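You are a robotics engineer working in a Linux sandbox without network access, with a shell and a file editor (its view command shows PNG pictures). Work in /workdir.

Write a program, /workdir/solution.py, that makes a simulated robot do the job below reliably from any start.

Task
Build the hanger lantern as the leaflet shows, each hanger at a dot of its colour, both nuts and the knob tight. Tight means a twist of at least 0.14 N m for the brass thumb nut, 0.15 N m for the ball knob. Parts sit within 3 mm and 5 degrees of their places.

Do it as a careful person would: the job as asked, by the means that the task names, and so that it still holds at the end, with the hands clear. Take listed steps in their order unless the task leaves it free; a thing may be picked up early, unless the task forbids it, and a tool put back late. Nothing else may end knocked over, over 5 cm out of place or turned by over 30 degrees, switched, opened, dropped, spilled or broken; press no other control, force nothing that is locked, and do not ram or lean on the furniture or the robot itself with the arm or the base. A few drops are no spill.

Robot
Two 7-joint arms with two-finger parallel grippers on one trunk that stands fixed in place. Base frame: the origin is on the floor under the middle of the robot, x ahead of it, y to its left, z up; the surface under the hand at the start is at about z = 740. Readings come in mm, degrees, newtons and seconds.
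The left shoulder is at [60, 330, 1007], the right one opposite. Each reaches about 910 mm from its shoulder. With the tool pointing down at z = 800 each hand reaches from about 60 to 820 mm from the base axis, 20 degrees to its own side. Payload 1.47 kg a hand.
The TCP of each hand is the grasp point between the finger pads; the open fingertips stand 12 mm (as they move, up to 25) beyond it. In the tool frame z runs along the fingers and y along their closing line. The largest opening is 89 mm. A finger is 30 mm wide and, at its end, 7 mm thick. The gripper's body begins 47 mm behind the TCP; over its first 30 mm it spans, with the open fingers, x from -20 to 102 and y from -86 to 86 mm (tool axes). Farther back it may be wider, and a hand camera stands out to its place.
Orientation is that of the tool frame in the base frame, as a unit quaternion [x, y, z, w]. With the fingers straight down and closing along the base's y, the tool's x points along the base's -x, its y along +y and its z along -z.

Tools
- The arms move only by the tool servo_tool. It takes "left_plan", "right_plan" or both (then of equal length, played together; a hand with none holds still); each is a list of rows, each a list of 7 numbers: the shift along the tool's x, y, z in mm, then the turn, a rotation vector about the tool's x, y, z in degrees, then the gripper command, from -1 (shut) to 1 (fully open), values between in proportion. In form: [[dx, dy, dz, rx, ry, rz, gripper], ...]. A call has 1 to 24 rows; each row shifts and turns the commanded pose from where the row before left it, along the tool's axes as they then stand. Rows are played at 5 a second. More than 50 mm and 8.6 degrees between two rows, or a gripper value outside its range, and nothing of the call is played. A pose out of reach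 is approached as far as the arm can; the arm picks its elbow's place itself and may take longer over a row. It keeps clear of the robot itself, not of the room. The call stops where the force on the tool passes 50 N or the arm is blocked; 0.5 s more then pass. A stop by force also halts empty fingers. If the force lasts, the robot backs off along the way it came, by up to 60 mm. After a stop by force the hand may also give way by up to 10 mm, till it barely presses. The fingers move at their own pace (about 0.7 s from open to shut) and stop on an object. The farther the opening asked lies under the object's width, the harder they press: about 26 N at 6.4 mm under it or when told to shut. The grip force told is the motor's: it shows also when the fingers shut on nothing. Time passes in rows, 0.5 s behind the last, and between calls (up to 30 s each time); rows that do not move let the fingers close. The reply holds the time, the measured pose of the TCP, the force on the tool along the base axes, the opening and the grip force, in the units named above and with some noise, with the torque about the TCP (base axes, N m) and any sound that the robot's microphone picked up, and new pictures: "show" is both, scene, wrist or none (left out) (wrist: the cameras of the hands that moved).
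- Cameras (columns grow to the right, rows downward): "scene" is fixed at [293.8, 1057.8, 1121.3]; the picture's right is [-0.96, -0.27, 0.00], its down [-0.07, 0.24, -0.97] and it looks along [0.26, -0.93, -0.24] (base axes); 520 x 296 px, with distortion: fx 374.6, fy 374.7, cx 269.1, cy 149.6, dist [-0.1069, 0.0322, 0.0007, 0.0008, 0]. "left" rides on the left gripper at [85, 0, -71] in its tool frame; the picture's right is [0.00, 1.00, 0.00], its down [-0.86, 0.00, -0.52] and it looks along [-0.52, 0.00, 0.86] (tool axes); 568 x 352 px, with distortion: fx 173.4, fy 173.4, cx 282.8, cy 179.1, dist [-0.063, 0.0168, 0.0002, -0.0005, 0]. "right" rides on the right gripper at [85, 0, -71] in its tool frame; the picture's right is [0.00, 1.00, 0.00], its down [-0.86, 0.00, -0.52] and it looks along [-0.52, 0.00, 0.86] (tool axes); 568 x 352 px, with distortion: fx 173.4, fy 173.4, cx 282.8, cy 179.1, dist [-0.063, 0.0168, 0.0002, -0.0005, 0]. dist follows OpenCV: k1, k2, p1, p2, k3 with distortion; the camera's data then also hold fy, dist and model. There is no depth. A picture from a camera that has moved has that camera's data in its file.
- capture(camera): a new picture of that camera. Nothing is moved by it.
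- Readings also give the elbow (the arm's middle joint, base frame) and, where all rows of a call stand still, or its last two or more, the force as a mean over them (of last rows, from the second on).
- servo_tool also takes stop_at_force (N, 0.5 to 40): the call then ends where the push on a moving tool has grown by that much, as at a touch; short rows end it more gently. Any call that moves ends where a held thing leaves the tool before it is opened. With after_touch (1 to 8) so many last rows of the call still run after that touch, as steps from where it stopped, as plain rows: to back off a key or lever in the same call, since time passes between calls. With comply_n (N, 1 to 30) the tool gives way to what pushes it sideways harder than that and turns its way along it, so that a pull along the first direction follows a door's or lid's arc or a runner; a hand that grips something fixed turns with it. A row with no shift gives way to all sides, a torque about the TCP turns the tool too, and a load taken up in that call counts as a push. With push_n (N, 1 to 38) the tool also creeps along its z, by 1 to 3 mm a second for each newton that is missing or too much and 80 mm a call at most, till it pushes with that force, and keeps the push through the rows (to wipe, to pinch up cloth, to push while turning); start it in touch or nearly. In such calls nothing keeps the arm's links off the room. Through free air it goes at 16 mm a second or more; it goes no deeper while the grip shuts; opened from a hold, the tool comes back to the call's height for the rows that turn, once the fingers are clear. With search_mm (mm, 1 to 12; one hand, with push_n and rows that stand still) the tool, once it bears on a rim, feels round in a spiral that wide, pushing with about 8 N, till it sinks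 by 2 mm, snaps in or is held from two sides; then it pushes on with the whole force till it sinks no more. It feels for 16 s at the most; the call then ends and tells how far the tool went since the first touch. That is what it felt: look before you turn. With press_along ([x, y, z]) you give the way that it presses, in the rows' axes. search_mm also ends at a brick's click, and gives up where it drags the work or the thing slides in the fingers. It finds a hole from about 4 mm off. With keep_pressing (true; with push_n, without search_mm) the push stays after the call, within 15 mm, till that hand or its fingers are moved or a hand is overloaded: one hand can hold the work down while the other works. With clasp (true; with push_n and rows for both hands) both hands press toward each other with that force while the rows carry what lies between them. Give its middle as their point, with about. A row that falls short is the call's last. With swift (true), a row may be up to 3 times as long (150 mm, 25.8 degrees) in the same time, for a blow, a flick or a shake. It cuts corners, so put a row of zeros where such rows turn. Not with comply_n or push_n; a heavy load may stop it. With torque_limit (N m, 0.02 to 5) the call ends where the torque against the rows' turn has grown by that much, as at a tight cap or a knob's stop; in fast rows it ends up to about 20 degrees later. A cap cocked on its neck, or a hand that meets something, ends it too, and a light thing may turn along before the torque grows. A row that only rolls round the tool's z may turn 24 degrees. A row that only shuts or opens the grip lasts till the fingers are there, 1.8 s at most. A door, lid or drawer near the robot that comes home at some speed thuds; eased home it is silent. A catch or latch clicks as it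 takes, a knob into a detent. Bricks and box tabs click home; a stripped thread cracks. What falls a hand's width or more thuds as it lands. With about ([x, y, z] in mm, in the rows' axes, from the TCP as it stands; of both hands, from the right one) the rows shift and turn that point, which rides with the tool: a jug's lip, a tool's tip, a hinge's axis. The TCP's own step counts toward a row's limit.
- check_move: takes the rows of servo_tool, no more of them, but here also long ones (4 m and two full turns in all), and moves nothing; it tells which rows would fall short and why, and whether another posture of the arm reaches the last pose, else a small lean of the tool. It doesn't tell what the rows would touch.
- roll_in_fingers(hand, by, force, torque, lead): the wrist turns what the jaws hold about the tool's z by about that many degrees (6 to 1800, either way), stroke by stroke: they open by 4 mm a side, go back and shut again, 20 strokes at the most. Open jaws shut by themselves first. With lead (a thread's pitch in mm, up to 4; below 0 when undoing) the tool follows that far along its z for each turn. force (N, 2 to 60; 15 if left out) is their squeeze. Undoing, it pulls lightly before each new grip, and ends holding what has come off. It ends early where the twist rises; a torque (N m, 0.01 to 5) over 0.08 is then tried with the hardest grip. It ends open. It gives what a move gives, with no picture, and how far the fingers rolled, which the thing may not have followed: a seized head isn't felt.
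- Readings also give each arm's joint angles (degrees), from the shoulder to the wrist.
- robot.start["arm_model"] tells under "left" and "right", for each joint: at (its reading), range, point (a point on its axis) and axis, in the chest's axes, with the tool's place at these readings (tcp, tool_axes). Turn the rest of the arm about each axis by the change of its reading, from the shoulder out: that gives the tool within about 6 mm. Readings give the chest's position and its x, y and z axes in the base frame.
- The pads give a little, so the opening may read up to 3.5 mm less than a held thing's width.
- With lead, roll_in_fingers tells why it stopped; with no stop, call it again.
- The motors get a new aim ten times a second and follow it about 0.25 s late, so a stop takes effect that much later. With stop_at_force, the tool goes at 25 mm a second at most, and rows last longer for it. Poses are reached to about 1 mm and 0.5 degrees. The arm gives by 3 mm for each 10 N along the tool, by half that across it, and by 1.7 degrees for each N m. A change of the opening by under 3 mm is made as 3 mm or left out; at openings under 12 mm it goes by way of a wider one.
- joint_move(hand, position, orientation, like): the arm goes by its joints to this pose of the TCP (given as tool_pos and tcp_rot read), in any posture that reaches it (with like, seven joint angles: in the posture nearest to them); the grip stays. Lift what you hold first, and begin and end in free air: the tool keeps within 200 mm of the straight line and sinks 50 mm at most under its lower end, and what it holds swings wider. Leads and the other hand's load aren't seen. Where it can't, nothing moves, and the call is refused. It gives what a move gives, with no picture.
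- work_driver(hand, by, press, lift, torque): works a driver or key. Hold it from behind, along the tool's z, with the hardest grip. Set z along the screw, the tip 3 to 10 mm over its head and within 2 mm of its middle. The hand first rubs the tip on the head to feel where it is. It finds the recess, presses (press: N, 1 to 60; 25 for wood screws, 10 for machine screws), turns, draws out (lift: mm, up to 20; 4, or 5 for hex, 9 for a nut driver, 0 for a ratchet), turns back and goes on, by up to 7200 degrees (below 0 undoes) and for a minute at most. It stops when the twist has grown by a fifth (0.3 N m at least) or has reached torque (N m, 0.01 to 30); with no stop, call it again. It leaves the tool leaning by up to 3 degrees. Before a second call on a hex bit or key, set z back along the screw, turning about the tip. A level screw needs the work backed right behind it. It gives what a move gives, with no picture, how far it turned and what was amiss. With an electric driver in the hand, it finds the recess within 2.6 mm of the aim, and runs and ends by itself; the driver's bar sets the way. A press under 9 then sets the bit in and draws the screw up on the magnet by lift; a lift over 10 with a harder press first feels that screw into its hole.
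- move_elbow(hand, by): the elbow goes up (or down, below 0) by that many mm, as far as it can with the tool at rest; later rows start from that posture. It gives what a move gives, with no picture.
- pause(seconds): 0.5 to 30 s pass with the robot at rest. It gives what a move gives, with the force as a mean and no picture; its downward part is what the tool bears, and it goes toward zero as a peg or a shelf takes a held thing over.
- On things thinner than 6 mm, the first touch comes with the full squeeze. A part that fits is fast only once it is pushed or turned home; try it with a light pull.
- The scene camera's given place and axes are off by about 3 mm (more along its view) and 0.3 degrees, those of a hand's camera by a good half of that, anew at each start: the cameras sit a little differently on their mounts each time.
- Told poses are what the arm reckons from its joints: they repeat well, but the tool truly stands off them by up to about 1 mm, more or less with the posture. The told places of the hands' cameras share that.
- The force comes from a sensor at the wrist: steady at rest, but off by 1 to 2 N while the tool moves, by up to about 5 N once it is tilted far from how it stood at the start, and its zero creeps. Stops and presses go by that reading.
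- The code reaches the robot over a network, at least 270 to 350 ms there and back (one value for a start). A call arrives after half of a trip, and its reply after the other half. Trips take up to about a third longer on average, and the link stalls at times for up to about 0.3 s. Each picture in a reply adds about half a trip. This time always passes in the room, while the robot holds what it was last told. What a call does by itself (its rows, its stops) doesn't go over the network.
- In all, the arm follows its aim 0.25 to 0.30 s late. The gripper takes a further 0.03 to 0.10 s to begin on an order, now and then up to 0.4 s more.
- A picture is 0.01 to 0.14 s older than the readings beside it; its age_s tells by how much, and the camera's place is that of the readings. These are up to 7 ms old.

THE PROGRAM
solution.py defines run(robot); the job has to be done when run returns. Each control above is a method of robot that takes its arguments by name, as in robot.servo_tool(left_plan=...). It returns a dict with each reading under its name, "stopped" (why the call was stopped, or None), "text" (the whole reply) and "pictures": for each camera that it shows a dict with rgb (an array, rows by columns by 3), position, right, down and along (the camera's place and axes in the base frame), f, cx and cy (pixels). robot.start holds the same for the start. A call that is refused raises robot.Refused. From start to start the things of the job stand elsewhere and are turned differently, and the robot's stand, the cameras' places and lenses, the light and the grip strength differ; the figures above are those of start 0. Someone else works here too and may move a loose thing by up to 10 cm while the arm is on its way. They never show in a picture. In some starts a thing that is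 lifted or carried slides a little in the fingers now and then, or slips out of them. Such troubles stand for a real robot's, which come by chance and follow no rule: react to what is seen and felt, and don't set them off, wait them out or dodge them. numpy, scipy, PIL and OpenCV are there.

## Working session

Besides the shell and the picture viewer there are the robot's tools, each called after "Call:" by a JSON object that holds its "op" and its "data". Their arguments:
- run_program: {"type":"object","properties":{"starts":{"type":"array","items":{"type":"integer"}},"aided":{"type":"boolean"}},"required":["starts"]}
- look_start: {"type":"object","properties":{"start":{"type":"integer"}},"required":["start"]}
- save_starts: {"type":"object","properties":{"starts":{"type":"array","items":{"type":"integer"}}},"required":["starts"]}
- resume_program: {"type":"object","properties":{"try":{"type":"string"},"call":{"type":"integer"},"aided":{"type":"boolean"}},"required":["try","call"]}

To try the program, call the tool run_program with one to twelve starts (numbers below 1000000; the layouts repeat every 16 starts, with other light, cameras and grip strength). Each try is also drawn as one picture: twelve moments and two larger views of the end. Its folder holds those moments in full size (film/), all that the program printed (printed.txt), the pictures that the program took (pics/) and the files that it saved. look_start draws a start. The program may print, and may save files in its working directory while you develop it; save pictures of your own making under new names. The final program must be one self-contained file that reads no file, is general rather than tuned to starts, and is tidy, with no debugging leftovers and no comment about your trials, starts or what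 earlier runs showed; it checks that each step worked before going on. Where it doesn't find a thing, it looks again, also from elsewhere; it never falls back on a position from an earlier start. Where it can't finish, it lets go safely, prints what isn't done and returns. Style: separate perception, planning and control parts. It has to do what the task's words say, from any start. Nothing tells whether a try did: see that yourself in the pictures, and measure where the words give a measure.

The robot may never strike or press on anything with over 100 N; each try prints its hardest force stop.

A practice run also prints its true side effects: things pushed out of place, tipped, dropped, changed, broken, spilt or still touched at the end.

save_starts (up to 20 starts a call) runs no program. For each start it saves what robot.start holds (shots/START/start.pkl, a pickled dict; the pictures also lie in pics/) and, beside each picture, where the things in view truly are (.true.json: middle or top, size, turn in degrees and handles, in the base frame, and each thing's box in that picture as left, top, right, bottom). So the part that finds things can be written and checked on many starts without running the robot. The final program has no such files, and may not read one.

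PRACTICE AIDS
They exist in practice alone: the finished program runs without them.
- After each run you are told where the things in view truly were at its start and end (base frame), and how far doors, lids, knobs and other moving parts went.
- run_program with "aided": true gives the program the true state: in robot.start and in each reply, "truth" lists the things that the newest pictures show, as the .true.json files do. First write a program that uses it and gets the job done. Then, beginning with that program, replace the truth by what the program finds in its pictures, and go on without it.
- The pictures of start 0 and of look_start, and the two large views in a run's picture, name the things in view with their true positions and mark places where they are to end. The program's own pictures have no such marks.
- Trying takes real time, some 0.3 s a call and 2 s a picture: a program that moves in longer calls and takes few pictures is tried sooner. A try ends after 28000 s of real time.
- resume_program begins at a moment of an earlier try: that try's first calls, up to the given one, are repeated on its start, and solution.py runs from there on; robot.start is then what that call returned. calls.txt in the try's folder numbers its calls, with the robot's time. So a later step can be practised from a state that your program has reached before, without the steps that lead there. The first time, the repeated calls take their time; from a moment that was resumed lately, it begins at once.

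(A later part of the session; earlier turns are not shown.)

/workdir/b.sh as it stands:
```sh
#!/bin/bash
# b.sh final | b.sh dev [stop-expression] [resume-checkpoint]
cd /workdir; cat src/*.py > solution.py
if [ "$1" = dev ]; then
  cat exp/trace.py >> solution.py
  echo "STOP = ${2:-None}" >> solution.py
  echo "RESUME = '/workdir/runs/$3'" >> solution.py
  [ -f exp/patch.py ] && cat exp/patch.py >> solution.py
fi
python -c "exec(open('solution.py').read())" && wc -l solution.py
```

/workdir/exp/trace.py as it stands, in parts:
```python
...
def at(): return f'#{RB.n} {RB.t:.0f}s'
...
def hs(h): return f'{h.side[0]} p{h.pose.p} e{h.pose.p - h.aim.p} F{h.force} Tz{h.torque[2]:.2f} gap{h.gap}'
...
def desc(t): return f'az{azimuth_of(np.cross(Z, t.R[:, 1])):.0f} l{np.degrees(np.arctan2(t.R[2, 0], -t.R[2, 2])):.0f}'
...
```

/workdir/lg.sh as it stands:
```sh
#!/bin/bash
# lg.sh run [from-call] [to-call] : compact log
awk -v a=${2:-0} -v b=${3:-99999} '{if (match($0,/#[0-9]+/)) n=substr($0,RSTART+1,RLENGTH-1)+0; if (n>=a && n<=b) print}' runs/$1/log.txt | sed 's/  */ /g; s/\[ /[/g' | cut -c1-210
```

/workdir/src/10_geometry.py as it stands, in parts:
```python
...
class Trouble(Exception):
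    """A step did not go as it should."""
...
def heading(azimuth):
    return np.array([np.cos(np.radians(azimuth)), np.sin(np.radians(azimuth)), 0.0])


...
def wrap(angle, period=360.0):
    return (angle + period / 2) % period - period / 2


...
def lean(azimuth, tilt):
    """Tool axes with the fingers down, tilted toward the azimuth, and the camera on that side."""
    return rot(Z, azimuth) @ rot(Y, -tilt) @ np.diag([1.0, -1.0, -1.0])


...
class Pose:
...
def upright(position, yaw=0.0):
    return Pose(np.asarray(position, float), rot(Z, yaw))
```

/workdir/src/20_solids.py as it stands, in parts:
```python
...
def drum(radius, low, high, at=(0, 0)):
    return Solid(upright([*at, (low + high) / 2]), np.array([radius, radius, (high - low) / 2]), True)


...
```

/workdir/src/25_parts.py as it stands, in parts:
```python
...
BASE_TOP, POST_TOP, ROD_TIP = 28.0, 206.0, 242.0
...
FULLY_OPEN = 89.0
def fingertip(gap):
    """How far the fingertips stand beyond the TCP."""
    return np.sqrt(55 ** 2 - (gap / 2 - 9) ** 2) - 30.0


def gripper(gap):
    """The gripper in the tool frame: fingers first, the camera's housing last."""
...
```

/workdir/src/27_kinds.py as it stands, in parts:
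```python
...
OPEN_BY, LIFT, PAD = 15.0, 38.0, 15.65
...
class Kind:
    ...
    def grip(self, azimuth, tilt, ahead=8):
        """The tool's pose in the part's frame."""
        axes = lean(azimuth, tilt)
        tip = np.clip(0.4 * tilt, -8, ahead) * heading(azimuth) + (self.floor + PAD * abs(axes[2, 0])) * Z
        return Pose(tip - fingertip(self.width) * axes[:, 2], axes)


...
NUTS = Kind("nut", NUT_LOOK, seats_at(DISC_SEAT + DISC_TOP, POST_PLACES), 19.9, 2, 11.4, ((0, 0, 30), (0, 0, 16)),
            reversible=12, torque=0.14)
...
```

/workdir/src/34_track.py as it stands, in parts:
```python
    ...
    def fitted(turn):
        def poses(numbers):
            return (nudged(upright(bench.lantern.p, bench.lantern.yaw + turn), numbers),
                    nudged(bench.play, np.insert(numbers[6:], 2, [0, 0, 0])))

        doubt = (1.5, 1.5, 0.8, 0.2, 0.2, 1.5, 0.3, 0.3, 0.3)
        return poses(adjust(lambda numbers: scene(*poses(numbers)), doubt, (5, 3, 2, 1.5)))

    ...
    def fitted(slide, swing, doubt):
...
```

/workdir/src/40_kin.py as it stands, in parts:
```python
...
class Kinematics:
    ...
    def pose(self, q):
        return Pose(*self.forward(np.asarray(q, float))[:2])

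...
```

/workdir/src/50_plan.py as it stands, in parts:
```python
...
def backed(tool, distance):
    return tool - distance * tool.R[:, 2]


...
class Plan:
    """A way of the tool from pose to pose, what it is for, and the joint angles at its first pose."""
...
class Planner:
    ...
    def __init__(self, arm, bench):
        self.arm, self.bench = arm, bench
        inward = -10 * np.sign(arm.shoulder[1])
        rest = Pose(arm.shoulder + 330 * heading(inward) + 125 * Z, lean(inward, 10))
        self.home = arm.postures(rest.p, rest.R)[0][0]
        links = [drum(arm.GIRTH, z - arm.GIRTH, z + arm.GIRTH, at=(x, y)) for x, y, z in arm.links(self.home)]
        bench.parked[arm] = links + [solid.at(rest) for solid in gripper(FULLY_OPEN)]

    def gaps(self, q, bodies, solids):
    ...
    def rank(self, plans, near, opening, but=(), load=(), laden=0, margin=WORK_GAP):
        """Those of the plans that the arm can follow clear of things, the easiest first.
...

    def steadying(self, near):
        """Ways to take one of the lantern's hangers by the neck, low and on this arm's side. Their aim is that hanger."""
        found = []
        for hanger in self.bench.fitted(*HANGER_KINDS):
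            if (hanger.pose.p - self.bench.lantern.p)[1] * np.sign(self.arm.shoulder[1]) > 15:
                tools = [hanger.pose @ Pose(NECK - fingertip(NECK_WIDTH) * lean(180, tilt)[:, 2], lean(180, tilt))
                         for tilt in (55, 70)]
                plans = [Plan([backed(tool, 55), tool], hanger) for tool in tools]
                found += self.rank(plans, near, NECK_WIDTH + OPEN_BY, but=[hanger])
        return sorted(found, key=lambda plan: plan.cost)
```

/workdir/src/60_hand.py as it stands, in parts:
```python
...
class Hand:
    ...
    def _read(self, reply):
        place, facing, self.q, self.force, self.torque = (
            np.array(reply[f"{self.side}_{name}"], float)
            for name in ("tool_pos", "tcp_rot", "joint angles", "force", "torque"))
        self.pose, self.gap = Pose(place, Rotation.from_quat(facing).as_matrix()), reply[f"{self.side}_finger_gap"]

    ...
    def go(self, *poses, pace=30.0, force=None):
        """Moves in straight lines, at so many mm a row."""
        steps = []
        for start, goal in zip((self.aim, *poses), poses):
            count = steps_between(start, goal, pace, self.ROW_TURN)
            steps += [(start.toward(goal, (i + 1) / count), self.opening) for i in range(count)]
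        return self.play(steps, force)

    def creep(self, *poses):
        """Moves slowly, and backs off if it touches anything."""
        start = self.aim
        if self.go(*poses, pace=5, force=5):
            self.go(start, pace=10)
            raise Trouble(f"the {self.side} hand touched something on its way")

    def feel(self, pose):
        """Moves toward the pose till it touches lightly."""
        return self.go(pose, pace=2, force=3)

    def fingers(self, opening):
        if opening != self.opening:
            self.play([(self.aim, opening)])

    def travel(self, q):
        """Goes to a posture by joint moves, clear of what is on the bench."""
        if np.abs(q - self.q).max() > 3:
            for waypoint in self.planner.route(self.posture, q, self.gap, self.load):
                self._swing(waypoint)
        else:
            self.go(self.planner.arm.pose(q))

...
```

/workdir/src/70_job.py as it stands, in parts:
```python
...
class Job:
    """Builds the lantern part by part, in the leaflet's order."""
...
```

```bash
cd /workdir && ./lg.sh 019_start0 188 275 | grep -E "play|lantern|twist" | awk '/twist/{printf " tw %s\n", $2; next} {printf "%s", $0} /lantern/{print ""}' | cut -c1-170 | sed -n '1,6p;18,75p'; ./lg.sh 019_start0 306 352 | grep -E "play|lantern|twist" | awk '/twist/{printf " tw %s\n", $2; next} {printf "%s", $0} /lantern/{print ""}' | cut -c1-170 | sed -n '1,3p;18,45p'
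```

```text
 lantern [566.5 4.3 749.9] y-0.4 t0.1 top [566.3 4. 989.9] play [-0.6 0.4] -0.1 sup 0.50 0.57
 lantern [565.5 3.8 749.3] y-0.5 t0.2 top [566.4 4. 989.3] play [-0.6 0.3] -0.1 sup 0.50 0.63
 #191 352s play9 l p[566.1 -42.1 1007.2] e[0.1 -0.1 0.2] F[-0.4 -0.1 -0.1] Tz0.00 gap25.5 #192 353s play2 l p[566.1 -42.1 1007.2] e[0.1 -0.1 0.2] F[-0.5 -0.4 -0.3] Tz0.00
 #193 356s play8 l p[565.6 -42.1 1007. ] e[-0.4 -0.1 0.3] F[-0.7 -0.2 -0.1] Tz0.00 gap19.7 tw 0.000
 #194 360s play14 l p[565.7 -41.9 1006.4] e[-0.3 0.1 -0.3] F[-1. 0.1 -0.3] Tz-0.02 gap19.7 tw -0.020
 #195 365s play14 l p[565.8 -42. 1006.5] e[-0.2 0. -0.2] F[-2.8 0.5 0.1] Tz0.00 gap20.0 tw -0.000
 #207 419s play14 l p[566.3 -42. 1005.9] e[0.3 0. -0.8] F[-0.8 -0.2 -0.2] Tz-0.01 gap20.0 tw -0.010
 #208 424s play14 l p[565.8 -42. 1007.3] e[-0.2 0. 0.6] F[-0.9 0.2 -0.3] Tz-0.01 gap19.7 tw -0.010
 #209 429s play14 l p[565.9 -41.9 1007. ] e[-0.1 0.1 0.3] F[-0.7 0.2 -0.3] Tz-0.02 gap19.7 tw -0.020
 #210 433s play14 l p[565.9 -42.2 1006.9] e[-0.1 -0.2 0.2] F[-0.5 0. -0.4] Tz0.06 gap20.0 tw 0.060
 #211 438s play14 l p[566. -42. 1007.] e[0. 0. 0.3] F[-0.6 0.6 0. ] Tz0.03 gap20.0 tw 0.030
 #212 442s play14 l p[565.8 -42. 1006.8] e[-0.2 0. 0.1] F[-0.1 0.2 -0.2] Tz0.04 gap20.0 tw 0.040
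 #213 447s play14 l p[565.7 -42.1 1007. ] e[-0.3 -0.1 0.3] F[-0.8 0.2 0.1] Tz0.06 gap20.0 tw 0.060
 #214 452s play14 l p[566.1 -42. 1007. ] e[0.1 0. 0.3] F[-1.1 0.6 -0.1] Tz0.01 gap20.0 tw 0.010
 #215 456s play14 l p[565.8 -41.9 1007. ] e[-0.2 0.1 0.3] F[-0.8 0.5 -0.1] Tz0.06 gap20.0 tw 0.060
 #216 460s play14 l p[565.6 -41.9 1006.9] e[-0.4 0.1 0.2] F[-1.4 1.4 0.1] Tz0.04 gap20.0 tw 0.040
 #217 465s play14 l p[565.2 -42.8 1007. ] e[-0.8 -0.8 0.3] F[-3.8 -0.4 -0.4] Tz0.12 gap19.7 tw 0.117
 #218 469s play10 l p[565.7 -42.5 1006.8] e[-0.3 -0.5 -0.1] F[0. -1.3 -0.2] Tz-0.01 gap20.0 tw -0.010
 #219 470s play3 l p[565.3 -43. 1006.9] e[-0.7 -1. -0. ] F[-3.2 -1.2 -0.1] Tz0.04 gap20.0 tw 0.038
 #220 472s play3 l p[565.2 -42.4 1007.2] e[-0.8 -0.4 0.4] F[-3.1 -0.6 -0.4] Tz0.02 gap20.0 tw 0.019
 #221 473s play3 l p[565.6 -42.3 1006.8] e[-0.4 -0.3 0.1] F[-2.9 -0.6 0. ] Tz0.02 gap19.7 tw 0.019
 #222 474s play3 l p[566.7 -41.1 1006.7] e[0.7 0.9 -0. ] F[1. 1.8 -0.3] Tz0.08 gap19.7 tw 0.080
 #223 478s play10 l p[565.4 -42.4 1006.6] e[-0.6 -0.4 -0.3] F[-2.4 -1.3 -0.4] Tz0.04 gap20.0 tw 0.040
 #224 480s play3 l p[565.9 -42.8 1007.4] e[-0.1 -0.8 0.5] F[-2.4 -2.3 0. ] Tz0.07 gap20.0 tw 0.068
 #225 481s play3 l p[565.1 -41.8 1007.2] e[-0.9 0.2 0.4] F[-3.2 -0.7 0.4] Tz0.08 gap20.0 tw 0.081
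 #226 483s play3 l p[565.3 -41.9 1006.7] e[-0.7 0.1 -0. ] F[-3.4 -0.6 0.2] Tz0.04 gap19.7 tw 0.041
 #227 484s play3 l p[567.1 -40.7 1006.4] e[1.1 1.3 -0.3] F[1.5 1.2 -0.3] Tz0.02 gap19.7 tw 0.019
 #228 488s play10 l p[565.2 -42.6 1007. ] e[-0.8 -0.6 0.1] F[-1.5 -1.8 -0.4] Tz0.01 gap20.0 tw 0.010
 #229 489s play3 l p[565.1 -43. 1007.4] e[-0.9 -1. 0.5] F[-2.9 -2.3 -0.1] Tz0.08 gap20.0 tw 0.079
 #230 491s play3 l p[565.1 -42.2 1007.7] e[-0.9 -0.2 0.9] F[-3.5 -0.6 -0.1] Tz0.02 gap20.0 tw 0.020
 #231 492s play3 l p[565.5 -42.1 1007.2] e[-0.5 -0.1 0.5] F[-2.9 -0.8 -0.1] Tz0.02 gap20.0 tw 0.020
 #232 494s play3 l p[566.7 -41. 1006.5] e[0.7 1. -0.2] F[0. 2. -0.2] Tz0.07 gap19.7 tw 0.071
 #233 497s play10 l p[565.1 -42.1 1007.4] e[-0.9 -0.1 0.5] F[-3.3 0.3 -0.1] Tz0.10 gap20.0 tw 0.099
 #234 499s play3 l p[564.8 -43.5 1007.7] e[-1.2 -1.5 0.8] F[-2.8 -2.9 0.7] Tz0.08 gap20.0 tw 0.079
 #235 500s play3 l p[564.6 -42.6 1007.9] e[-1.4 -0.6 1.1] F[-3.9 -0.8 0.7] Tz0.08 gap20.0 tw 0.079
 #236 502s play3 l p[564.4 -42.9 1006.9] e[-1.6 -0.9 0.2] F[-3.2 -0.9 0.1] Tz0.03 gap19.7 tw 0.029
 #237 503s play3 l p[566.8 -40.7 1006.9] e[0.8 1.3 0.2] F[0.6 1.7 -0.2] Tz0.04 gap19.7 tw 0.041
 #238 507s play10 l p[565.4 -42.7 1007.5] e[-0.6 -0.7 0.6] F[-3.1 -1.1 -0.1] Tz0.10 gap20.0 tw 0.098
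 #239 508s play3 l p[564.7 -43.1 1007.3] e[-1.3 -1.1 0.4] F[-3.5 -1. 0.9] Tz0.07 gap20.0 tw 0.067
 #240 510s play3 l p[564.5 -42.5 1007.3] e[-1.5 -0.5 0.5] F[-4. -0.6 1.6] Tz0.07 gap20.0 tw 0.069
 #241 511s play3 l p[565.3 -42.1 1006.6] e[-0.7 -0.1 -0.1] F[-3.1 -0.4 -0.3] Tz0.04 gap20.0 tw 0.040
 #242 513s play3 l p[566.4 -41.3 1006.1] e[0.4 0.7 -0.6] F[-2.4 1.8 -0.7] Tz0.09 gap19.7 tw 0.092
 #243 516s play10 l p[565.3 -42.9 1007.3] e[-0.7 -0.9 0.4] F[-2. -2.5 -0.4] Tz0.11 gap20.0 tw 0.110
 #244 518s play3 l p[565. -42.7 1007.6] e[-1. -0.7 0.7] F[-3.7 -1.4 0.5] Tz0.11 gap20.0 tw 0.109
 #245 519s play3 l p[564.9 -42.2 1007.7] e[-1.1 -0.2 0.9] F[-3.4 -0.7 0.6] Tz0.09 gap20.0 tw 0.090
 #246 521s play3 l p[565. -42.6 1007. ] e[-1. -0.6 0.3] F[-3.6 0.2 0.6] Tz0.05 gap20.0 tw 0.048
 #247 522s play3 l p[566.5 -40.8 1006.6] e[0.5 1.2 -0.1] F[0.1 1.6 -0.3] Tz0.04 gap19.7 tw 0.041
 #248 526s play10 l p[565.3 -42.6 1006.9] e[-0.7 -0.6 -0. ] F[-2.7 -1.1 -0.4] Tz0.09 gap20.0 tw 0.089
 #249 527s play3 l p[564.8 -43.5 1007.1] e[-1.2 -1.5 0.2] F[-3.3 -1.6 0.1] Tz0.10 gap20.0 tw 0.097
 #250 529s play3 l p[564.9 -42.7 1007.8] e[-1.1 -0.7 1. ] F[-3.9 -0.5 0.8] Tz0.10 gap20.0 tw 0.098
 #251 530s play3 l p[564.7 -42.4 1006.8] e[-1.3 -0.4 0.1] F[-3.2 -0.7 0. ] Tz0.03 gap20.0 tw 0.030
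 #252 532s play3 l p[566.3 -40.7 1006.5] e[0.3 1.3 -0.2] F[0.1 1.5 -0.7] Tz0.03 gap19.7 tw 0.030
 #253 535s play10 l p[565.2 -42.5 1007.2] e[-0.8 -0.5 0.3] F[-2.6 -1.8 -0.4] Tz0.10 gap20.0 tw 0.100
 #254 537s play3 l p[564.6 -43.4 1007.7] e[-1.4 -1.4 0.8] F[-3.1 -1.9 0.6] Tz0.11 gap20.0 tw 0.108
 #255 538s play3 l p[564.5 -42.5 1007.6] e[-1.5 -0.5 0.8] F[-4. -0.8 1.4] Tz0.10 gap20.0 tw 0.099
 #256 540s play3 l p[564.8 -42.4 1007.3] e[-1.2 -0.4 0.6] F[-3.4 -0.9 0.1] Tz0.06 gap20.0 tw 0.060
 #257 541s play3 l p[566. -40.7 1006.4] e[0. 1.3 -0.3] F[-1.4 1.7 -0.7] Tz0.07 gap20.0 tw 0.072
 #258 545s play10 l p[565.3 -42.9 1006.9] e[-0.7 -0.9 -0. ] F[-2.5 -2.1 -0.3] Tz0.10 gap20.0 tw 0.099
 #259 546s play3 l p[565. -42.8 1007.5] e[-1. -0.8 0.6] F[-3.2 -0.9 0.5] Tz0.12 gap20.0 tw 0.118
 #260 548s play3 l p[565.2 -42.2 1007.3] e[-0.8 -0.2 0.5] F[-3.7 -1.2 0.9] Tz0.10 gap20.0 tw 0.100
 #261 549s play3 l p[564.9 -41.8 1007.1] e[-1.1 0.2 0.4] F[-3.6 -0.9 -0.3] Tz0.14 gap19.7 tw 0.142
 #262 551s play3 l p[565.1 -42.4 1007.4] e[-0.9 -0.4 0.7] F[-4.2 -0.4 0.5] Tz0.11 gap19.7 tw 0.109
 #263 554s play10 l p[564.9 -42.9 1007.3] e[-1.1 -0.9 0.4] F[-2.6 -1.7 -0.2] Tz0.09 gap19.7 tw 0.089
 #264 556s play3 l p[564.8 -43.5 1007.8] e[-1.2 -1.5 0.9] F[-4.2 -1.7 1.5] Tz0.07 gap19.7 tw 0.066
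 lantern [570.9 4.3 749.7] y-6.6 t0.2 top [570.2 4.4 989.7] play [-0.3 0.7] -0.2 sup 0.11 0.62
 lantern [568.9 3.8 749.8] y-6.6 t0.2 top [569.7 4.3 989.8] play [-0.2 0.6] -0.2 sup 0.43 0.66
 #309 634s play9 l p[575.1 49.9 1007.3] e[0.1 -0.1 -0. ] F[-0.8 -0.2 -0.1] Tz0.01 gap25.5 #310 635s play2 l p[575.2 49.9 1007.4] e[0.2 -0.1 0.1] F[-0.7 -0.3 -0.3] Tz0.01 
 #325 702s play14 l p[575. 50.7 1008.5] e[0. 0.7 1.5] F[-1.1 2.1 -0.3] Tz0.01 gap20.0 tw 0.011
 #326 707s play14 l p[575.1 50.5 1008.4] e[0.1 0.5 1.4] F[-2.2 2. 1.3] Tz-0.01 gap19.7 tw -0.008
 #327 711s play14 l p[575. 50.5 1006.9] e[0. 0.5 -0.1] F[0.4 1.7 -0.5] Tz0.01 gap20.0 tw 0.010
 #328 716s play14 l p[575.1 49.7 1007.3] e[0.1 -0.3 0.3] F[-0.2 0.5 -0.7] Tz-0.01 gap19.7 tw -0.010
 #329 720s play14 l p[575.2 49.7 1007.4] e[0.2 -0.3 0.4] F[0. -1.2 -0.5] Tz0.02 gap19.7 tw 0.020
 #330 725s play14 l p[575.1 49.6 1007.2] e[0.1 -0.4 0.2] F[-1.1 0.2 -0.3] Tz0.00 gap19.7 tw -0.000
 #331 729s play14 l p[575.3 49.8 1007.1] e[0.3 -0.2 0.1] F[-0.5 0.2 -0.7] Tz-0.01 gap19.7 tw -0.010
 #332 734s play14 l p[575. 49.6 1007.4] e[0. -0.4 0.4] F[-1.1 -0.2 -0.5] Tz0.02 gap19.7 tw 0.020
 #333 738s play14 l p[574.8 49.5 1007.4] e[-0.2 -0.5 0.4] F[-3. -0.5 -0.3] Tz-0.05 gap19.7 tw -0.051
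 #334 742s play14 l p[574.6 49.1 1007.5] e[-0.4 -0.9 0.5] F[-2.2 -2.4 0.3] Tz0.02 gap19.7 tw 0.019
 #335 747s play14 l p[575.1 49.7 1007.3] e[0.1 -0.3 0.3] F[1. -1.9 -0.5] Tz0.06 gap19.7 tw 0.060
 #336 751s play14 l p[574.3 49. 1007.2] e[-0.7 -1. 0.2] F[-1.3 -2.7 -0.5] Tz0.01 gap19.7 tw 0.010
 #337 756s play14 l p[574.5 49.2 1007.2] e[-0.5 -0.8 0.2] F[-1.1 -2.8 -0.4] Tz0.02 gap19.7 tw 0.020
 #338 760s play14 l p[574.9 49.4 1007.5] e[-0.1 -0.6 0.5] F[-0.3 -1.4 -0.8] Tz-0.05 gap19.7 tw -0.050
 #339 765s play14 l p[574.7 48.9 1007. ] e[-0.3 -1.1 -0. ] F[0. -2. -0.9] Tz0.02 gap19.7 tw 0.020
 #340 770s play14 l p[574.6 49.4 1007.3] e[-0.4 -0.6 0.3] F[-2.4 -2.1 -0.8] Tz-0.04 gap19.7 tw -0.041
 #341 774s play14 l p[575.1 49.7 1007.6] e[0.1 -0.3 0.6] F[1.6 -1.8 0.3] Tz0.03 gap19.7 tw 0.030
 #342 779s play14 l p[575.3 49.9 1007.5] e[0.3 -0.1 0.5] F[0.7 -1.8 -0.4] Tz0.00 gap19.7 tw -0.001
 #343 783s play14 l p[575.4 49.8 1007.5] e[0.4 -0.2 0.5] F[1.1 -1.8 -0.4] Tz-0.02 gap19.7 tw -0.021
 #344 788s play14 l p[575.1 49.6 1007.6] e[0.1 -0.4 0.6] F[1.1 -2.7 -0.8] Tz0.03 gap20.0 tw 0.030
 #345 792s play14 l p[575.1 49.7 1007.4] e[0.1 -0.3 0.4] F[1.7 -1.6 -0.7] Tz0.00 gap20.0 tw 0.000
 #346 796s play14 l p[575.2 49.3 1007.4] e[0.2 -0.7 0.4] F[0.9 -2.5 -0.5] Tz0.04 gap20.0 tw 0.040
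 #347 798s play1 l p[575.2 50.5 1006.8] e[0.2 0.5 -0.2] F[-0.6 -0.1 -0.6] Tz0.01 gap26.1 #348 800s play5 l p[575.3 50.8 1052. ] e[0.3 0.8 -0. ] F[-0.6 -0.1 -0.7] Tz0.01 g
```

```bash
cd /workdir && grep -c TEXT runs/019_start0/log.txt
python - <<'E'
p='/workdir/src/50_plan.py';s=open(p).read()
s=s.replace('''    def steadying(self, near):''','''    def pressing(self, near):
        """Ways to bring the shut fingers just over the base, between two sockets, to hold it down."""
        plans = []
        for side in range(0, 360, 45):
            for tilt in (45, 55, 65):
                axes = lean(side + 180, tilt)
                tip = 70 * heading(side) + (BASE_TOP + 7) * Z + PAD * axes[:, 0]
                tool = self.bench.lantern @ Pose(tip - fingertip(0) * axes[:, 2], axes)
                plans.append(Plan([backed(tool, 50), tool]))
        return self.rank(plans, near, 0.0)

    def steadying(self, near):''')
s=s.replace('''        links = [drum(arm.GIRTH, z - arm.GIRTH, z + arm.GIRTH, at=(x, y)) for x, y, z in arm.links(self.home)]
        bench.parked[arm] = links + [solid.at(rest) for solid in gripper(FULLY_OPEN)]
''','''        self.stay(self.home, FULLY_OPEN)

    def stay(self, q, opening):
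        """Tells the bench that the arm stays in this posture while the other one works."""
        arm = self.arm
        links = [drum(arm.GIRTH, z - arm.GIRTH, z + arm.GIRTH, at=(x, y)) for x, y, z in arm.links(q)]
        self.bench.parked[arm] = links + [solid.at(arm.pose(q)) for solid in gripper(opening)]
''')
open(p,'w').write(s)
E
cat > exp/patch.py <<'E'
def advance(job):
    L,R=job.hands;b=job.bench;nut=b.fitted(NUTS)[0]
    def raw(h,rows,**k):
        r=RB.servo_tool(**{h.side+'_plan':rows},**k);h._read(r);return r
    def rows(deg,gap,n,dz=0): return [[0,0,dz/n,0,0,deg/n,gap/44.5-1]]*n
    def tr():
        RB.capture(camera='left');return [(t['name'][:8],t['yaw'],t['centre']) for t in RB.truth if 'base' in t['name'] or 'disc' in t['name'] or ('nut' in t['name'] and t['centre'][2]>900)]
    raw(L,rows(0,26,1));L.aim=L.pose;L.opening=26
    L.go(upright([566,-42.1,979.9])@NUTS.grip(-30,0));start=L.aim
    R.planner.stay(R.planner.home,89);L.planner.stay(L.posture,26)
    R.fingers(0.);pl=R.planner.pressing(R.posture);print([(desc(p.way[1]),round(p.cost)) for p in pl[:8]])
    R.travel(pl[0].q);R.creep(pl[0].way[1]);R.feel(R.aim-14*Z)
    r=raw(R,rows(0,0,8),push_n=15,keep_pressing=True,press_along=(-R.pose.R[2]).tolist());print('press',hs(R),tr())
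    def stroke(lim,n=5,deg=120):
        raw(L,rows(0,0,1));t0=L.torque[2]
        r=raw(L,rows(deg,0,n),**({'torque_limit':lim} if lim else {}));R._read(r)
        print('stroke',lim,n,deg,'STOP' if r['stopped'] else '-',f'turned {wrap(start.yaw-L.pose.yaw):.0f} t0 {t0}',hs(L),'Rf',R.force,r['left_finger_force'],tr())
        a=wrap(start.yaw-L.pose.yaw) if r['stopped'] else deg
        raw(L,rows(0,26,1)+rows(-a,26,5));L.aim=L.pose;L.go(start)
    for i in range(7): stroke(0.12)
    for lim in (.15,.15,.18,.18,.21,.21,.25): stroke(lim,n=15)
    for lim in (.15,.18,.21,.25): stroke(lim)
    raw(L,rows(0,0,1));o=[]
    for i in range(12): raw(L,rows(4,0,1));o.append(float(L.torque[2]))
    print('static',o,tr())
    raw(L,rows(0,26,1)+rows(0,0,1));o=[]
    for i in range(12): raw(L,rows(-4,0,1));o.append(float(L.torque[2]))
    print('undo',o,tr())
    raise Trouble('dev stop')
Job.advance=advance
E
./b.sh dev None 019_start0/ck_188.pkl; sed -n '205,211p' runs/019_start0/calls.txt
```

```text
0
1795 solution.py
205 409.4 s servo_tool
206 413.8 s servo_tool
207 419.1 s servo_tool
208 424.4 s servo_tool
209 428.8 s servo_tool
210 433.3 s servo_tool
211 437.7 s servo_tool
```

Call:
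{"op": "resume_program", "data": {"try": "019_start0", "call": 208, "aided": true}}

```text
start 0: the program ran to its end; ended at 614 s after 127 calls; force stops 0; side effects: lantern base is still touched; lantern nut1 is still touched; picture: runs/020_start0/film.png
truly, at the start (base frame, mm): battery candle middle [425.0, 74.0, 799.0], turned -23.0 degrees; frosted sleeve middle [667.0, 210.0, 816.0], turned -90.0 degrees; wooden bead middle [405.0, 138.0, 757.0], turned 82.0 degrees; wooden bead middle [381.0, 244.0, 757.0], turned -171.0 degrees; slotted disc middle [434.0, 399.0, 790.0], turned -18.0 degrees; yellow hanger middle [453.0, -220.0, 877.0], turned 0.0 degrees; teal hanger middle [453.0, -275.0, 877.0], turned 0.0 degrees; yellow hanger middle [453.0, -330.0, 877.0], turned 0.0 degrees; teal hanger middle [453.0, -385.0, 877.0], turned 0.0 degrees; yellow hanger middle [593.0, -220.0, 877.0], turned 0.0 degrees; teal hanger middle [593.0, -275.0, 877.0], turned 0.0 degrees; yellow hanger middle [593.0, -330.0, 877.0], turned 0.0 degrees; teal hanger middle [593.0, -385.0, 877.0], turned 0.0 degrees; tin lid middle [642.0, 353.0, 766.0], turned -90.0 degrees; brass thumb nut middle [506.0, 222.0, 755.0], turned 137.0 degrees; brass thumb nut middle [464.0, 144.0, 755.0], turned -61.0 degrees
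truly, at the end (base frame, mm): frosted sleeve middle [567.0, 5.0, 838.0], turned -105.0 degrees; wooden bead middle [568.0, 51.0, 963.0], turned 173.0 degrees; slotted disc middle [568.0, 6.0, 1004.0], turned -90.0 degrees; yellow hanger middle [453.0, -219.0, 877.0], turned 0.0 degrees; teal hanger middle [453.0, -274.0, 877.0], turned 0.0 degrees; yellow hanger middle [453.0, -329.0, 877.0], turned 0.0 degrees; teal hanger middle [453.0, -384.0, 877.0], turned 0.0 degrees; yellow hanger middle [593.0, -219.0, 877.0], turned 0.0 degrees; teal hanger middle [593.0, -274.0, 877.0], turned 0.0 degrees; yellow hanger middle [593.0, -329.0, 877.0], turned 0.0 degrees; teal hanger middle [593.0, -384.0, 877.0], turned 0.0 degrees; tin lid middle [643.0, 354.0, 766.0], turned -90.0 degrees; brass thumb nut middle [506.0, 223.0, 755.0], turned 137.0 degrees; brass thumb nut middle [568.0, -41.0, 986.0], turned -73.0 degrees; ball knob middle [585.0, 179.0, 764.0], turned 95.0 degrees; lantern base middle [568.0, 5.0, 870.0], turned -91.0 degrees
stroke 0.15 5 120 STOP turned 18 t0 0.0 l p[ 566.1  -41.  1006.7] e[ 0.1  1.2 -0.2] F[ 1.2  0.1 -0.7] Tz-0.06 gap19.7 Rf [ 0.5 -3.2 15.5] 25.7 [('slotted ', -91.0, [568.0, 5.0, 1004.0]), ('brass th', 
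stroke 0.18 5 120 STOP turned 36 t0 0.01 l p[ 566.9  -41.8 1007. ] e[0.9 0.4 0.1] F[ 2.2 -0.5 -0.4] Tz-0.06 gap19.7 Rf [ 0.2 -3.1 15.7] 25.6 [('slotted ', -91.0, [568.0, 6.0, 1004.0]), ('brass th', -7
stroke 0.21 5 120 - turned 120 t0 0.01 l p[ 564.9  -42.7 1007.4] e[-1.1 -0.5  0.5] F[-2.1  0.1  1.3] Tz0.03 gap19.7 Rf [ 2.1 -2.6 14.5] 25.7 [('slotted ', -91.0, [569.0, 5.0, 1004.0]), ('brass th', -7
stroke 0.25 5 120 - turned 120 t0 0.0 l p[ 566.   -42.1 1006.8] e[-0.   0.1 -0.1] F[ 0.8 -1.3 -0.6] Tz0.05 gap19.7 Rf [ 2.  -2.7 14.9] 26.4 [('slotted ', -91.0, [569.0, 6.0, 1004.0]), ('brass th', -75
static [0.08, 0.06, 0.07, 0.12, 0.12, 0.09, 0.09, 0.11, 0.16, 0.13, 0.1, 0.07] [('slotted ', -91.0, [568.0, 6.0, 1004.0]), ('brass th', -76.0, [568.0, -41.0, 986.0])]
undo [-0.08, -0.06, -0.07, -0.08, -0.09, -0.11, -0.09, -0.1, -0.1, -0.16, -0.13, -0.1] [('slotted ', -90.0, [568.0, 6.0, 1004.0]), ('brass th', -74.0, [568.0, -41.0, 986.0])]
Stopped, as dev stop. Not done: 1 x nut not fitted, 4 x yellow hanger not fitted, 4 x teal hanger not fitted, 1 x lid not fitted, 1 x knob not fitted, nut not tight.
END #315 613s real 1102
```

```bash
cd /workdir && grep -E "^(stroke|press|\[)|TEXT" runs/020_start0/log.txt | grep -v "torque grew" | sed "s/  */ /g; s/'slotted ', //; s/'brass th', //; s/'lantern ', //" | cut -c1-230
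```

```text
[('az-45 l45', 7), ('az-45 l55', 7), ('az-45 l65', 8), ('az-0 l65', 8), ('az-0 l55', 8), ('az-0 l45', 9)]
press r p[513.7 59.3 805.1] e[0.6 0.9 0. ] F[-1.6 -4.5 15.1] Tz-0.16 gap0.0 [(-90.0, [567.0, 5.0, 1004.0]), (66.0, [567.0, -42.0, 986.0])]
stroke 0.12 5 120 - turned 120 t0 0.0 l p[ 566.3 -41.9 1007.5] e[0.3 0.3 0.6] F[ 0.3 0. -0.1] Tz0.03 gap19.7 Rf [-1.4 -4.4 15.1] 25.7 [(-90.0, [567.0, 5.0, 1004.0]), (-53.0, [567.0, -42.0, 986.0])]
stroke 0.12 5 120 STOP turned 23 t0 0.0 l p[ 566. -42.3 1007. ] e[ 0. -0.1 0.1] F[-0.3 0.8 -0.3] Tz-0.07 gap20.0 Rf [-0.9 -4.1 14.7] 25.0 [(-91.0, [567.0, 5.0, 1004.0]), (-69.0, [567.0, -41.0, 986.0])]
stroke 0.12 5 120 STOP turned 12 t0 -0.02 l p[ 566.3 -42. 1007.1] e[0.3 0.2 0.2] F[-0.7 0. -0.1] Tz-0.02 gap19.7 Rf [-0.8 -4. 14.9] 26.0 [(-90.0, [567.0, 5.0, 1004.0]), (-57.0, [567.0, -41.0, 986.0])]
stroke 0.12 5 120 STOP turned 27 t0 0.01 l p[ 566.1 -42. 1006.9] e[0. 0.1 0. ] F[ 0.5 -0.2 -0.1] Tz-0.13 gap20.0 Rf [-0.1 -3.5 14.4] 26.1 [(-91.0, [567.0, 5.0, 1004.0]), (-74.0, [567.0, -41.0, 986.0])]
stroke 0.12 5 120 STOP turned 12 t0 -0.02 l p[ 565.7 -41.4 1006.7] e[-0.3 0.8 -0.2] F[-1.2 0.4 -0.2] Tz-0.04 gap19.7 Rf [ 0.3 -3.2 14.1] 25.8 [(-91.0, [567.0, 5.0, 1004.0]), (-57.0, [567.0, -41.0, 986.0])]
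stroke 0.12 5 120 STOP turned 18 t0 0.0 l p[ 565.8 -41.9 1006.6] e[-0.2 0.3 -0.3] F[ 1.6 -0.6 -0.2] Tz-0.07 gap19.7 Rf [ 0.2 -3.1 14.2] 26.0 [(-91.0, [567.0, 5.0, 1004.0]), (-63.0, [567.0, -41.0, 986.0])]
stroke 0.12 5 120 STOP turned 7 t0 -0.01 l p[ 566. -41.5 1007.2] e[-0.1 0.7 0.3] F[ 0.2 0.3 -0.1] Tz-0.05 gap19.7 Rf [ 0.5 -3.1 14.3] 25.8 [(-91.0, [567.0, 5.0, 1004.0]), (-69.0, [567.0, -41.0, 986.0])]
stroke 0.15 15 120 STOP turned 11 t0 -0.01 l p[ 566.1 -41.6 1006.9] e[ 0.1 0.6 -0. ] F[1.1 0.7 0. ] Tz-0.09 gap20.0 Rf [ 0.5 -3.3 14.3] 25.9 [(-91.0, [567.0, 5.0, 1004.0]), (-70.0, [567.0, -41.0, 986.0])]
stroke 0.15 15 120 STOP turned 32 t0 0.0 l p[ 566.5 -41.9 1007.5] e[0.5 0.3 0.6] F[ 1.8 0.4 -0.3] Tz-0.07 gap19.7 Rf [ 0.7 -2.8 13.9] 25.5 [(-91.0, [567.0, 5.0, 1004.0]), (-72.0, [567.0, -41.0, 986.0])]
stroke 0.18 15 120 - turned 120 t0 0.02 l p[ 565.4 -42.3 1007.1] e[-0.6 -0.2 0.2] F[ 0.1 -0.5 -0.3] Tz0.11 gap19.7 Rf [-0.1 -3.6 16. ] 26.3 [(-91.0, [568.0, 5.0, 1004.0]), (-73.0, [567.0, -41.0, 986.0])]
stroke 0.18 15 120 STOP turned 82 t0 0.0 l p[ 565.9 -43.2 1007.3] e[-0.1 -1.1 0.4] F[ 0.5 -0.2 -0.2] Tz-0.03 gap20.0 Rf [ 0.8 -3. 13.8] 25.7 [(-91.0, [568.0, 5.0, 1004.0]), (-74.0, [567.0, -41.0, 986.0])]
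stroke 0.21 15 120 - turned 120 t0 0.0 l p[ 566.2 -42.1 1006.8] e[ 0.2 0. -0.1] F[ 0. -0.1 -0.7] Tz0.12 gap19.7 Rf [ 0.6 -3. 14.1] 25.5 [(-91.0, [568.0, 5.0, 1004.0]), (-74.0, [567.0, -41.0, 986.0])]
stroke 0.21 15 120 - turned 120 t0 0.01 l p[ 564.9 -42.7 1007.2] e[-1.1 -0.5 0.3] F[-0.4 -0.6 -0.7] Tz0.07 gap19.7 Rf [ 0. -3.6 15.7] 25.5 [(-91.0, [568.0, 5.0, 1004.0]), (-75.0, [567.0, -41.0, 986.0])]
stroke 0.25 15 120 - turned 120 t0 0.02 l p[ 565.2 -42.5 1007.1] e[-0.7 -0.3 0.2] F[ 0.2 -2. -0.3] Tz0.07 gap19.7 Rf [ 0.1 -3.3 15.9] 26.2 [(-91.0, [568.0, 5.0, 1004.0]), (-75.0, [567.0, -41.0, 986.0])]
stroke 0.15 5 120 STOP turned 18 t0 0.0 l p[ 566.1 -41. 1006.7] e[ 0.1 1.2 -0.2] F[ 1.2 0.1 -0.7] Tz-0.06 gap19.7 Rf [ 0.5 -3.2 15.5] 25.7 [(-91.0, [568.0, 5.0, 1004.0]), (-64.0, [568.0, -41.0, 986.0])]
stroke 0.18 5 120 STOP turned 36 t0 0.01 l p[ 566.9 -41.8 1007. ] e[0.9 0.4 0.1] F[ 2.2 -0.5 -0.4] Tz-0.06 gap19.7 Rf [ 0.2 -3.1 15.7] 25.6 [(-91.0, [568.0, 6.0, 1004.0]), (-74.0, [568.0, -41.0, 986.0])]
stroke 0.21 5 120 - turned 120 t0 0.01 l p[ 564.9 -42.7 1007.4] e[-1.1 -0.5 0.5] F[-2.1 0.1 1.3] Tz0.03 gap19.7 Rf [ 2.1 -2.6 14.5] 25.7 [(-91.0, [569.0, 5.0, 1004.0]), (-75.0, [568.0, -41.0, 986.0])]
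stroke 0.25 5 120 - turned 120 t0 0.0 l p[ 566. -42.1 1006.8] e[-0. 0.1 -0.1] F[ 0.8 -1.3 -0.6] Tz0.05 gap19.7 Rf [ 2. -2.7 14.9] 26.4 [(-91.0, [569.0, 6.0, 1004.0]), (-75.0, [568.0, -41.0, 986.0])]
```

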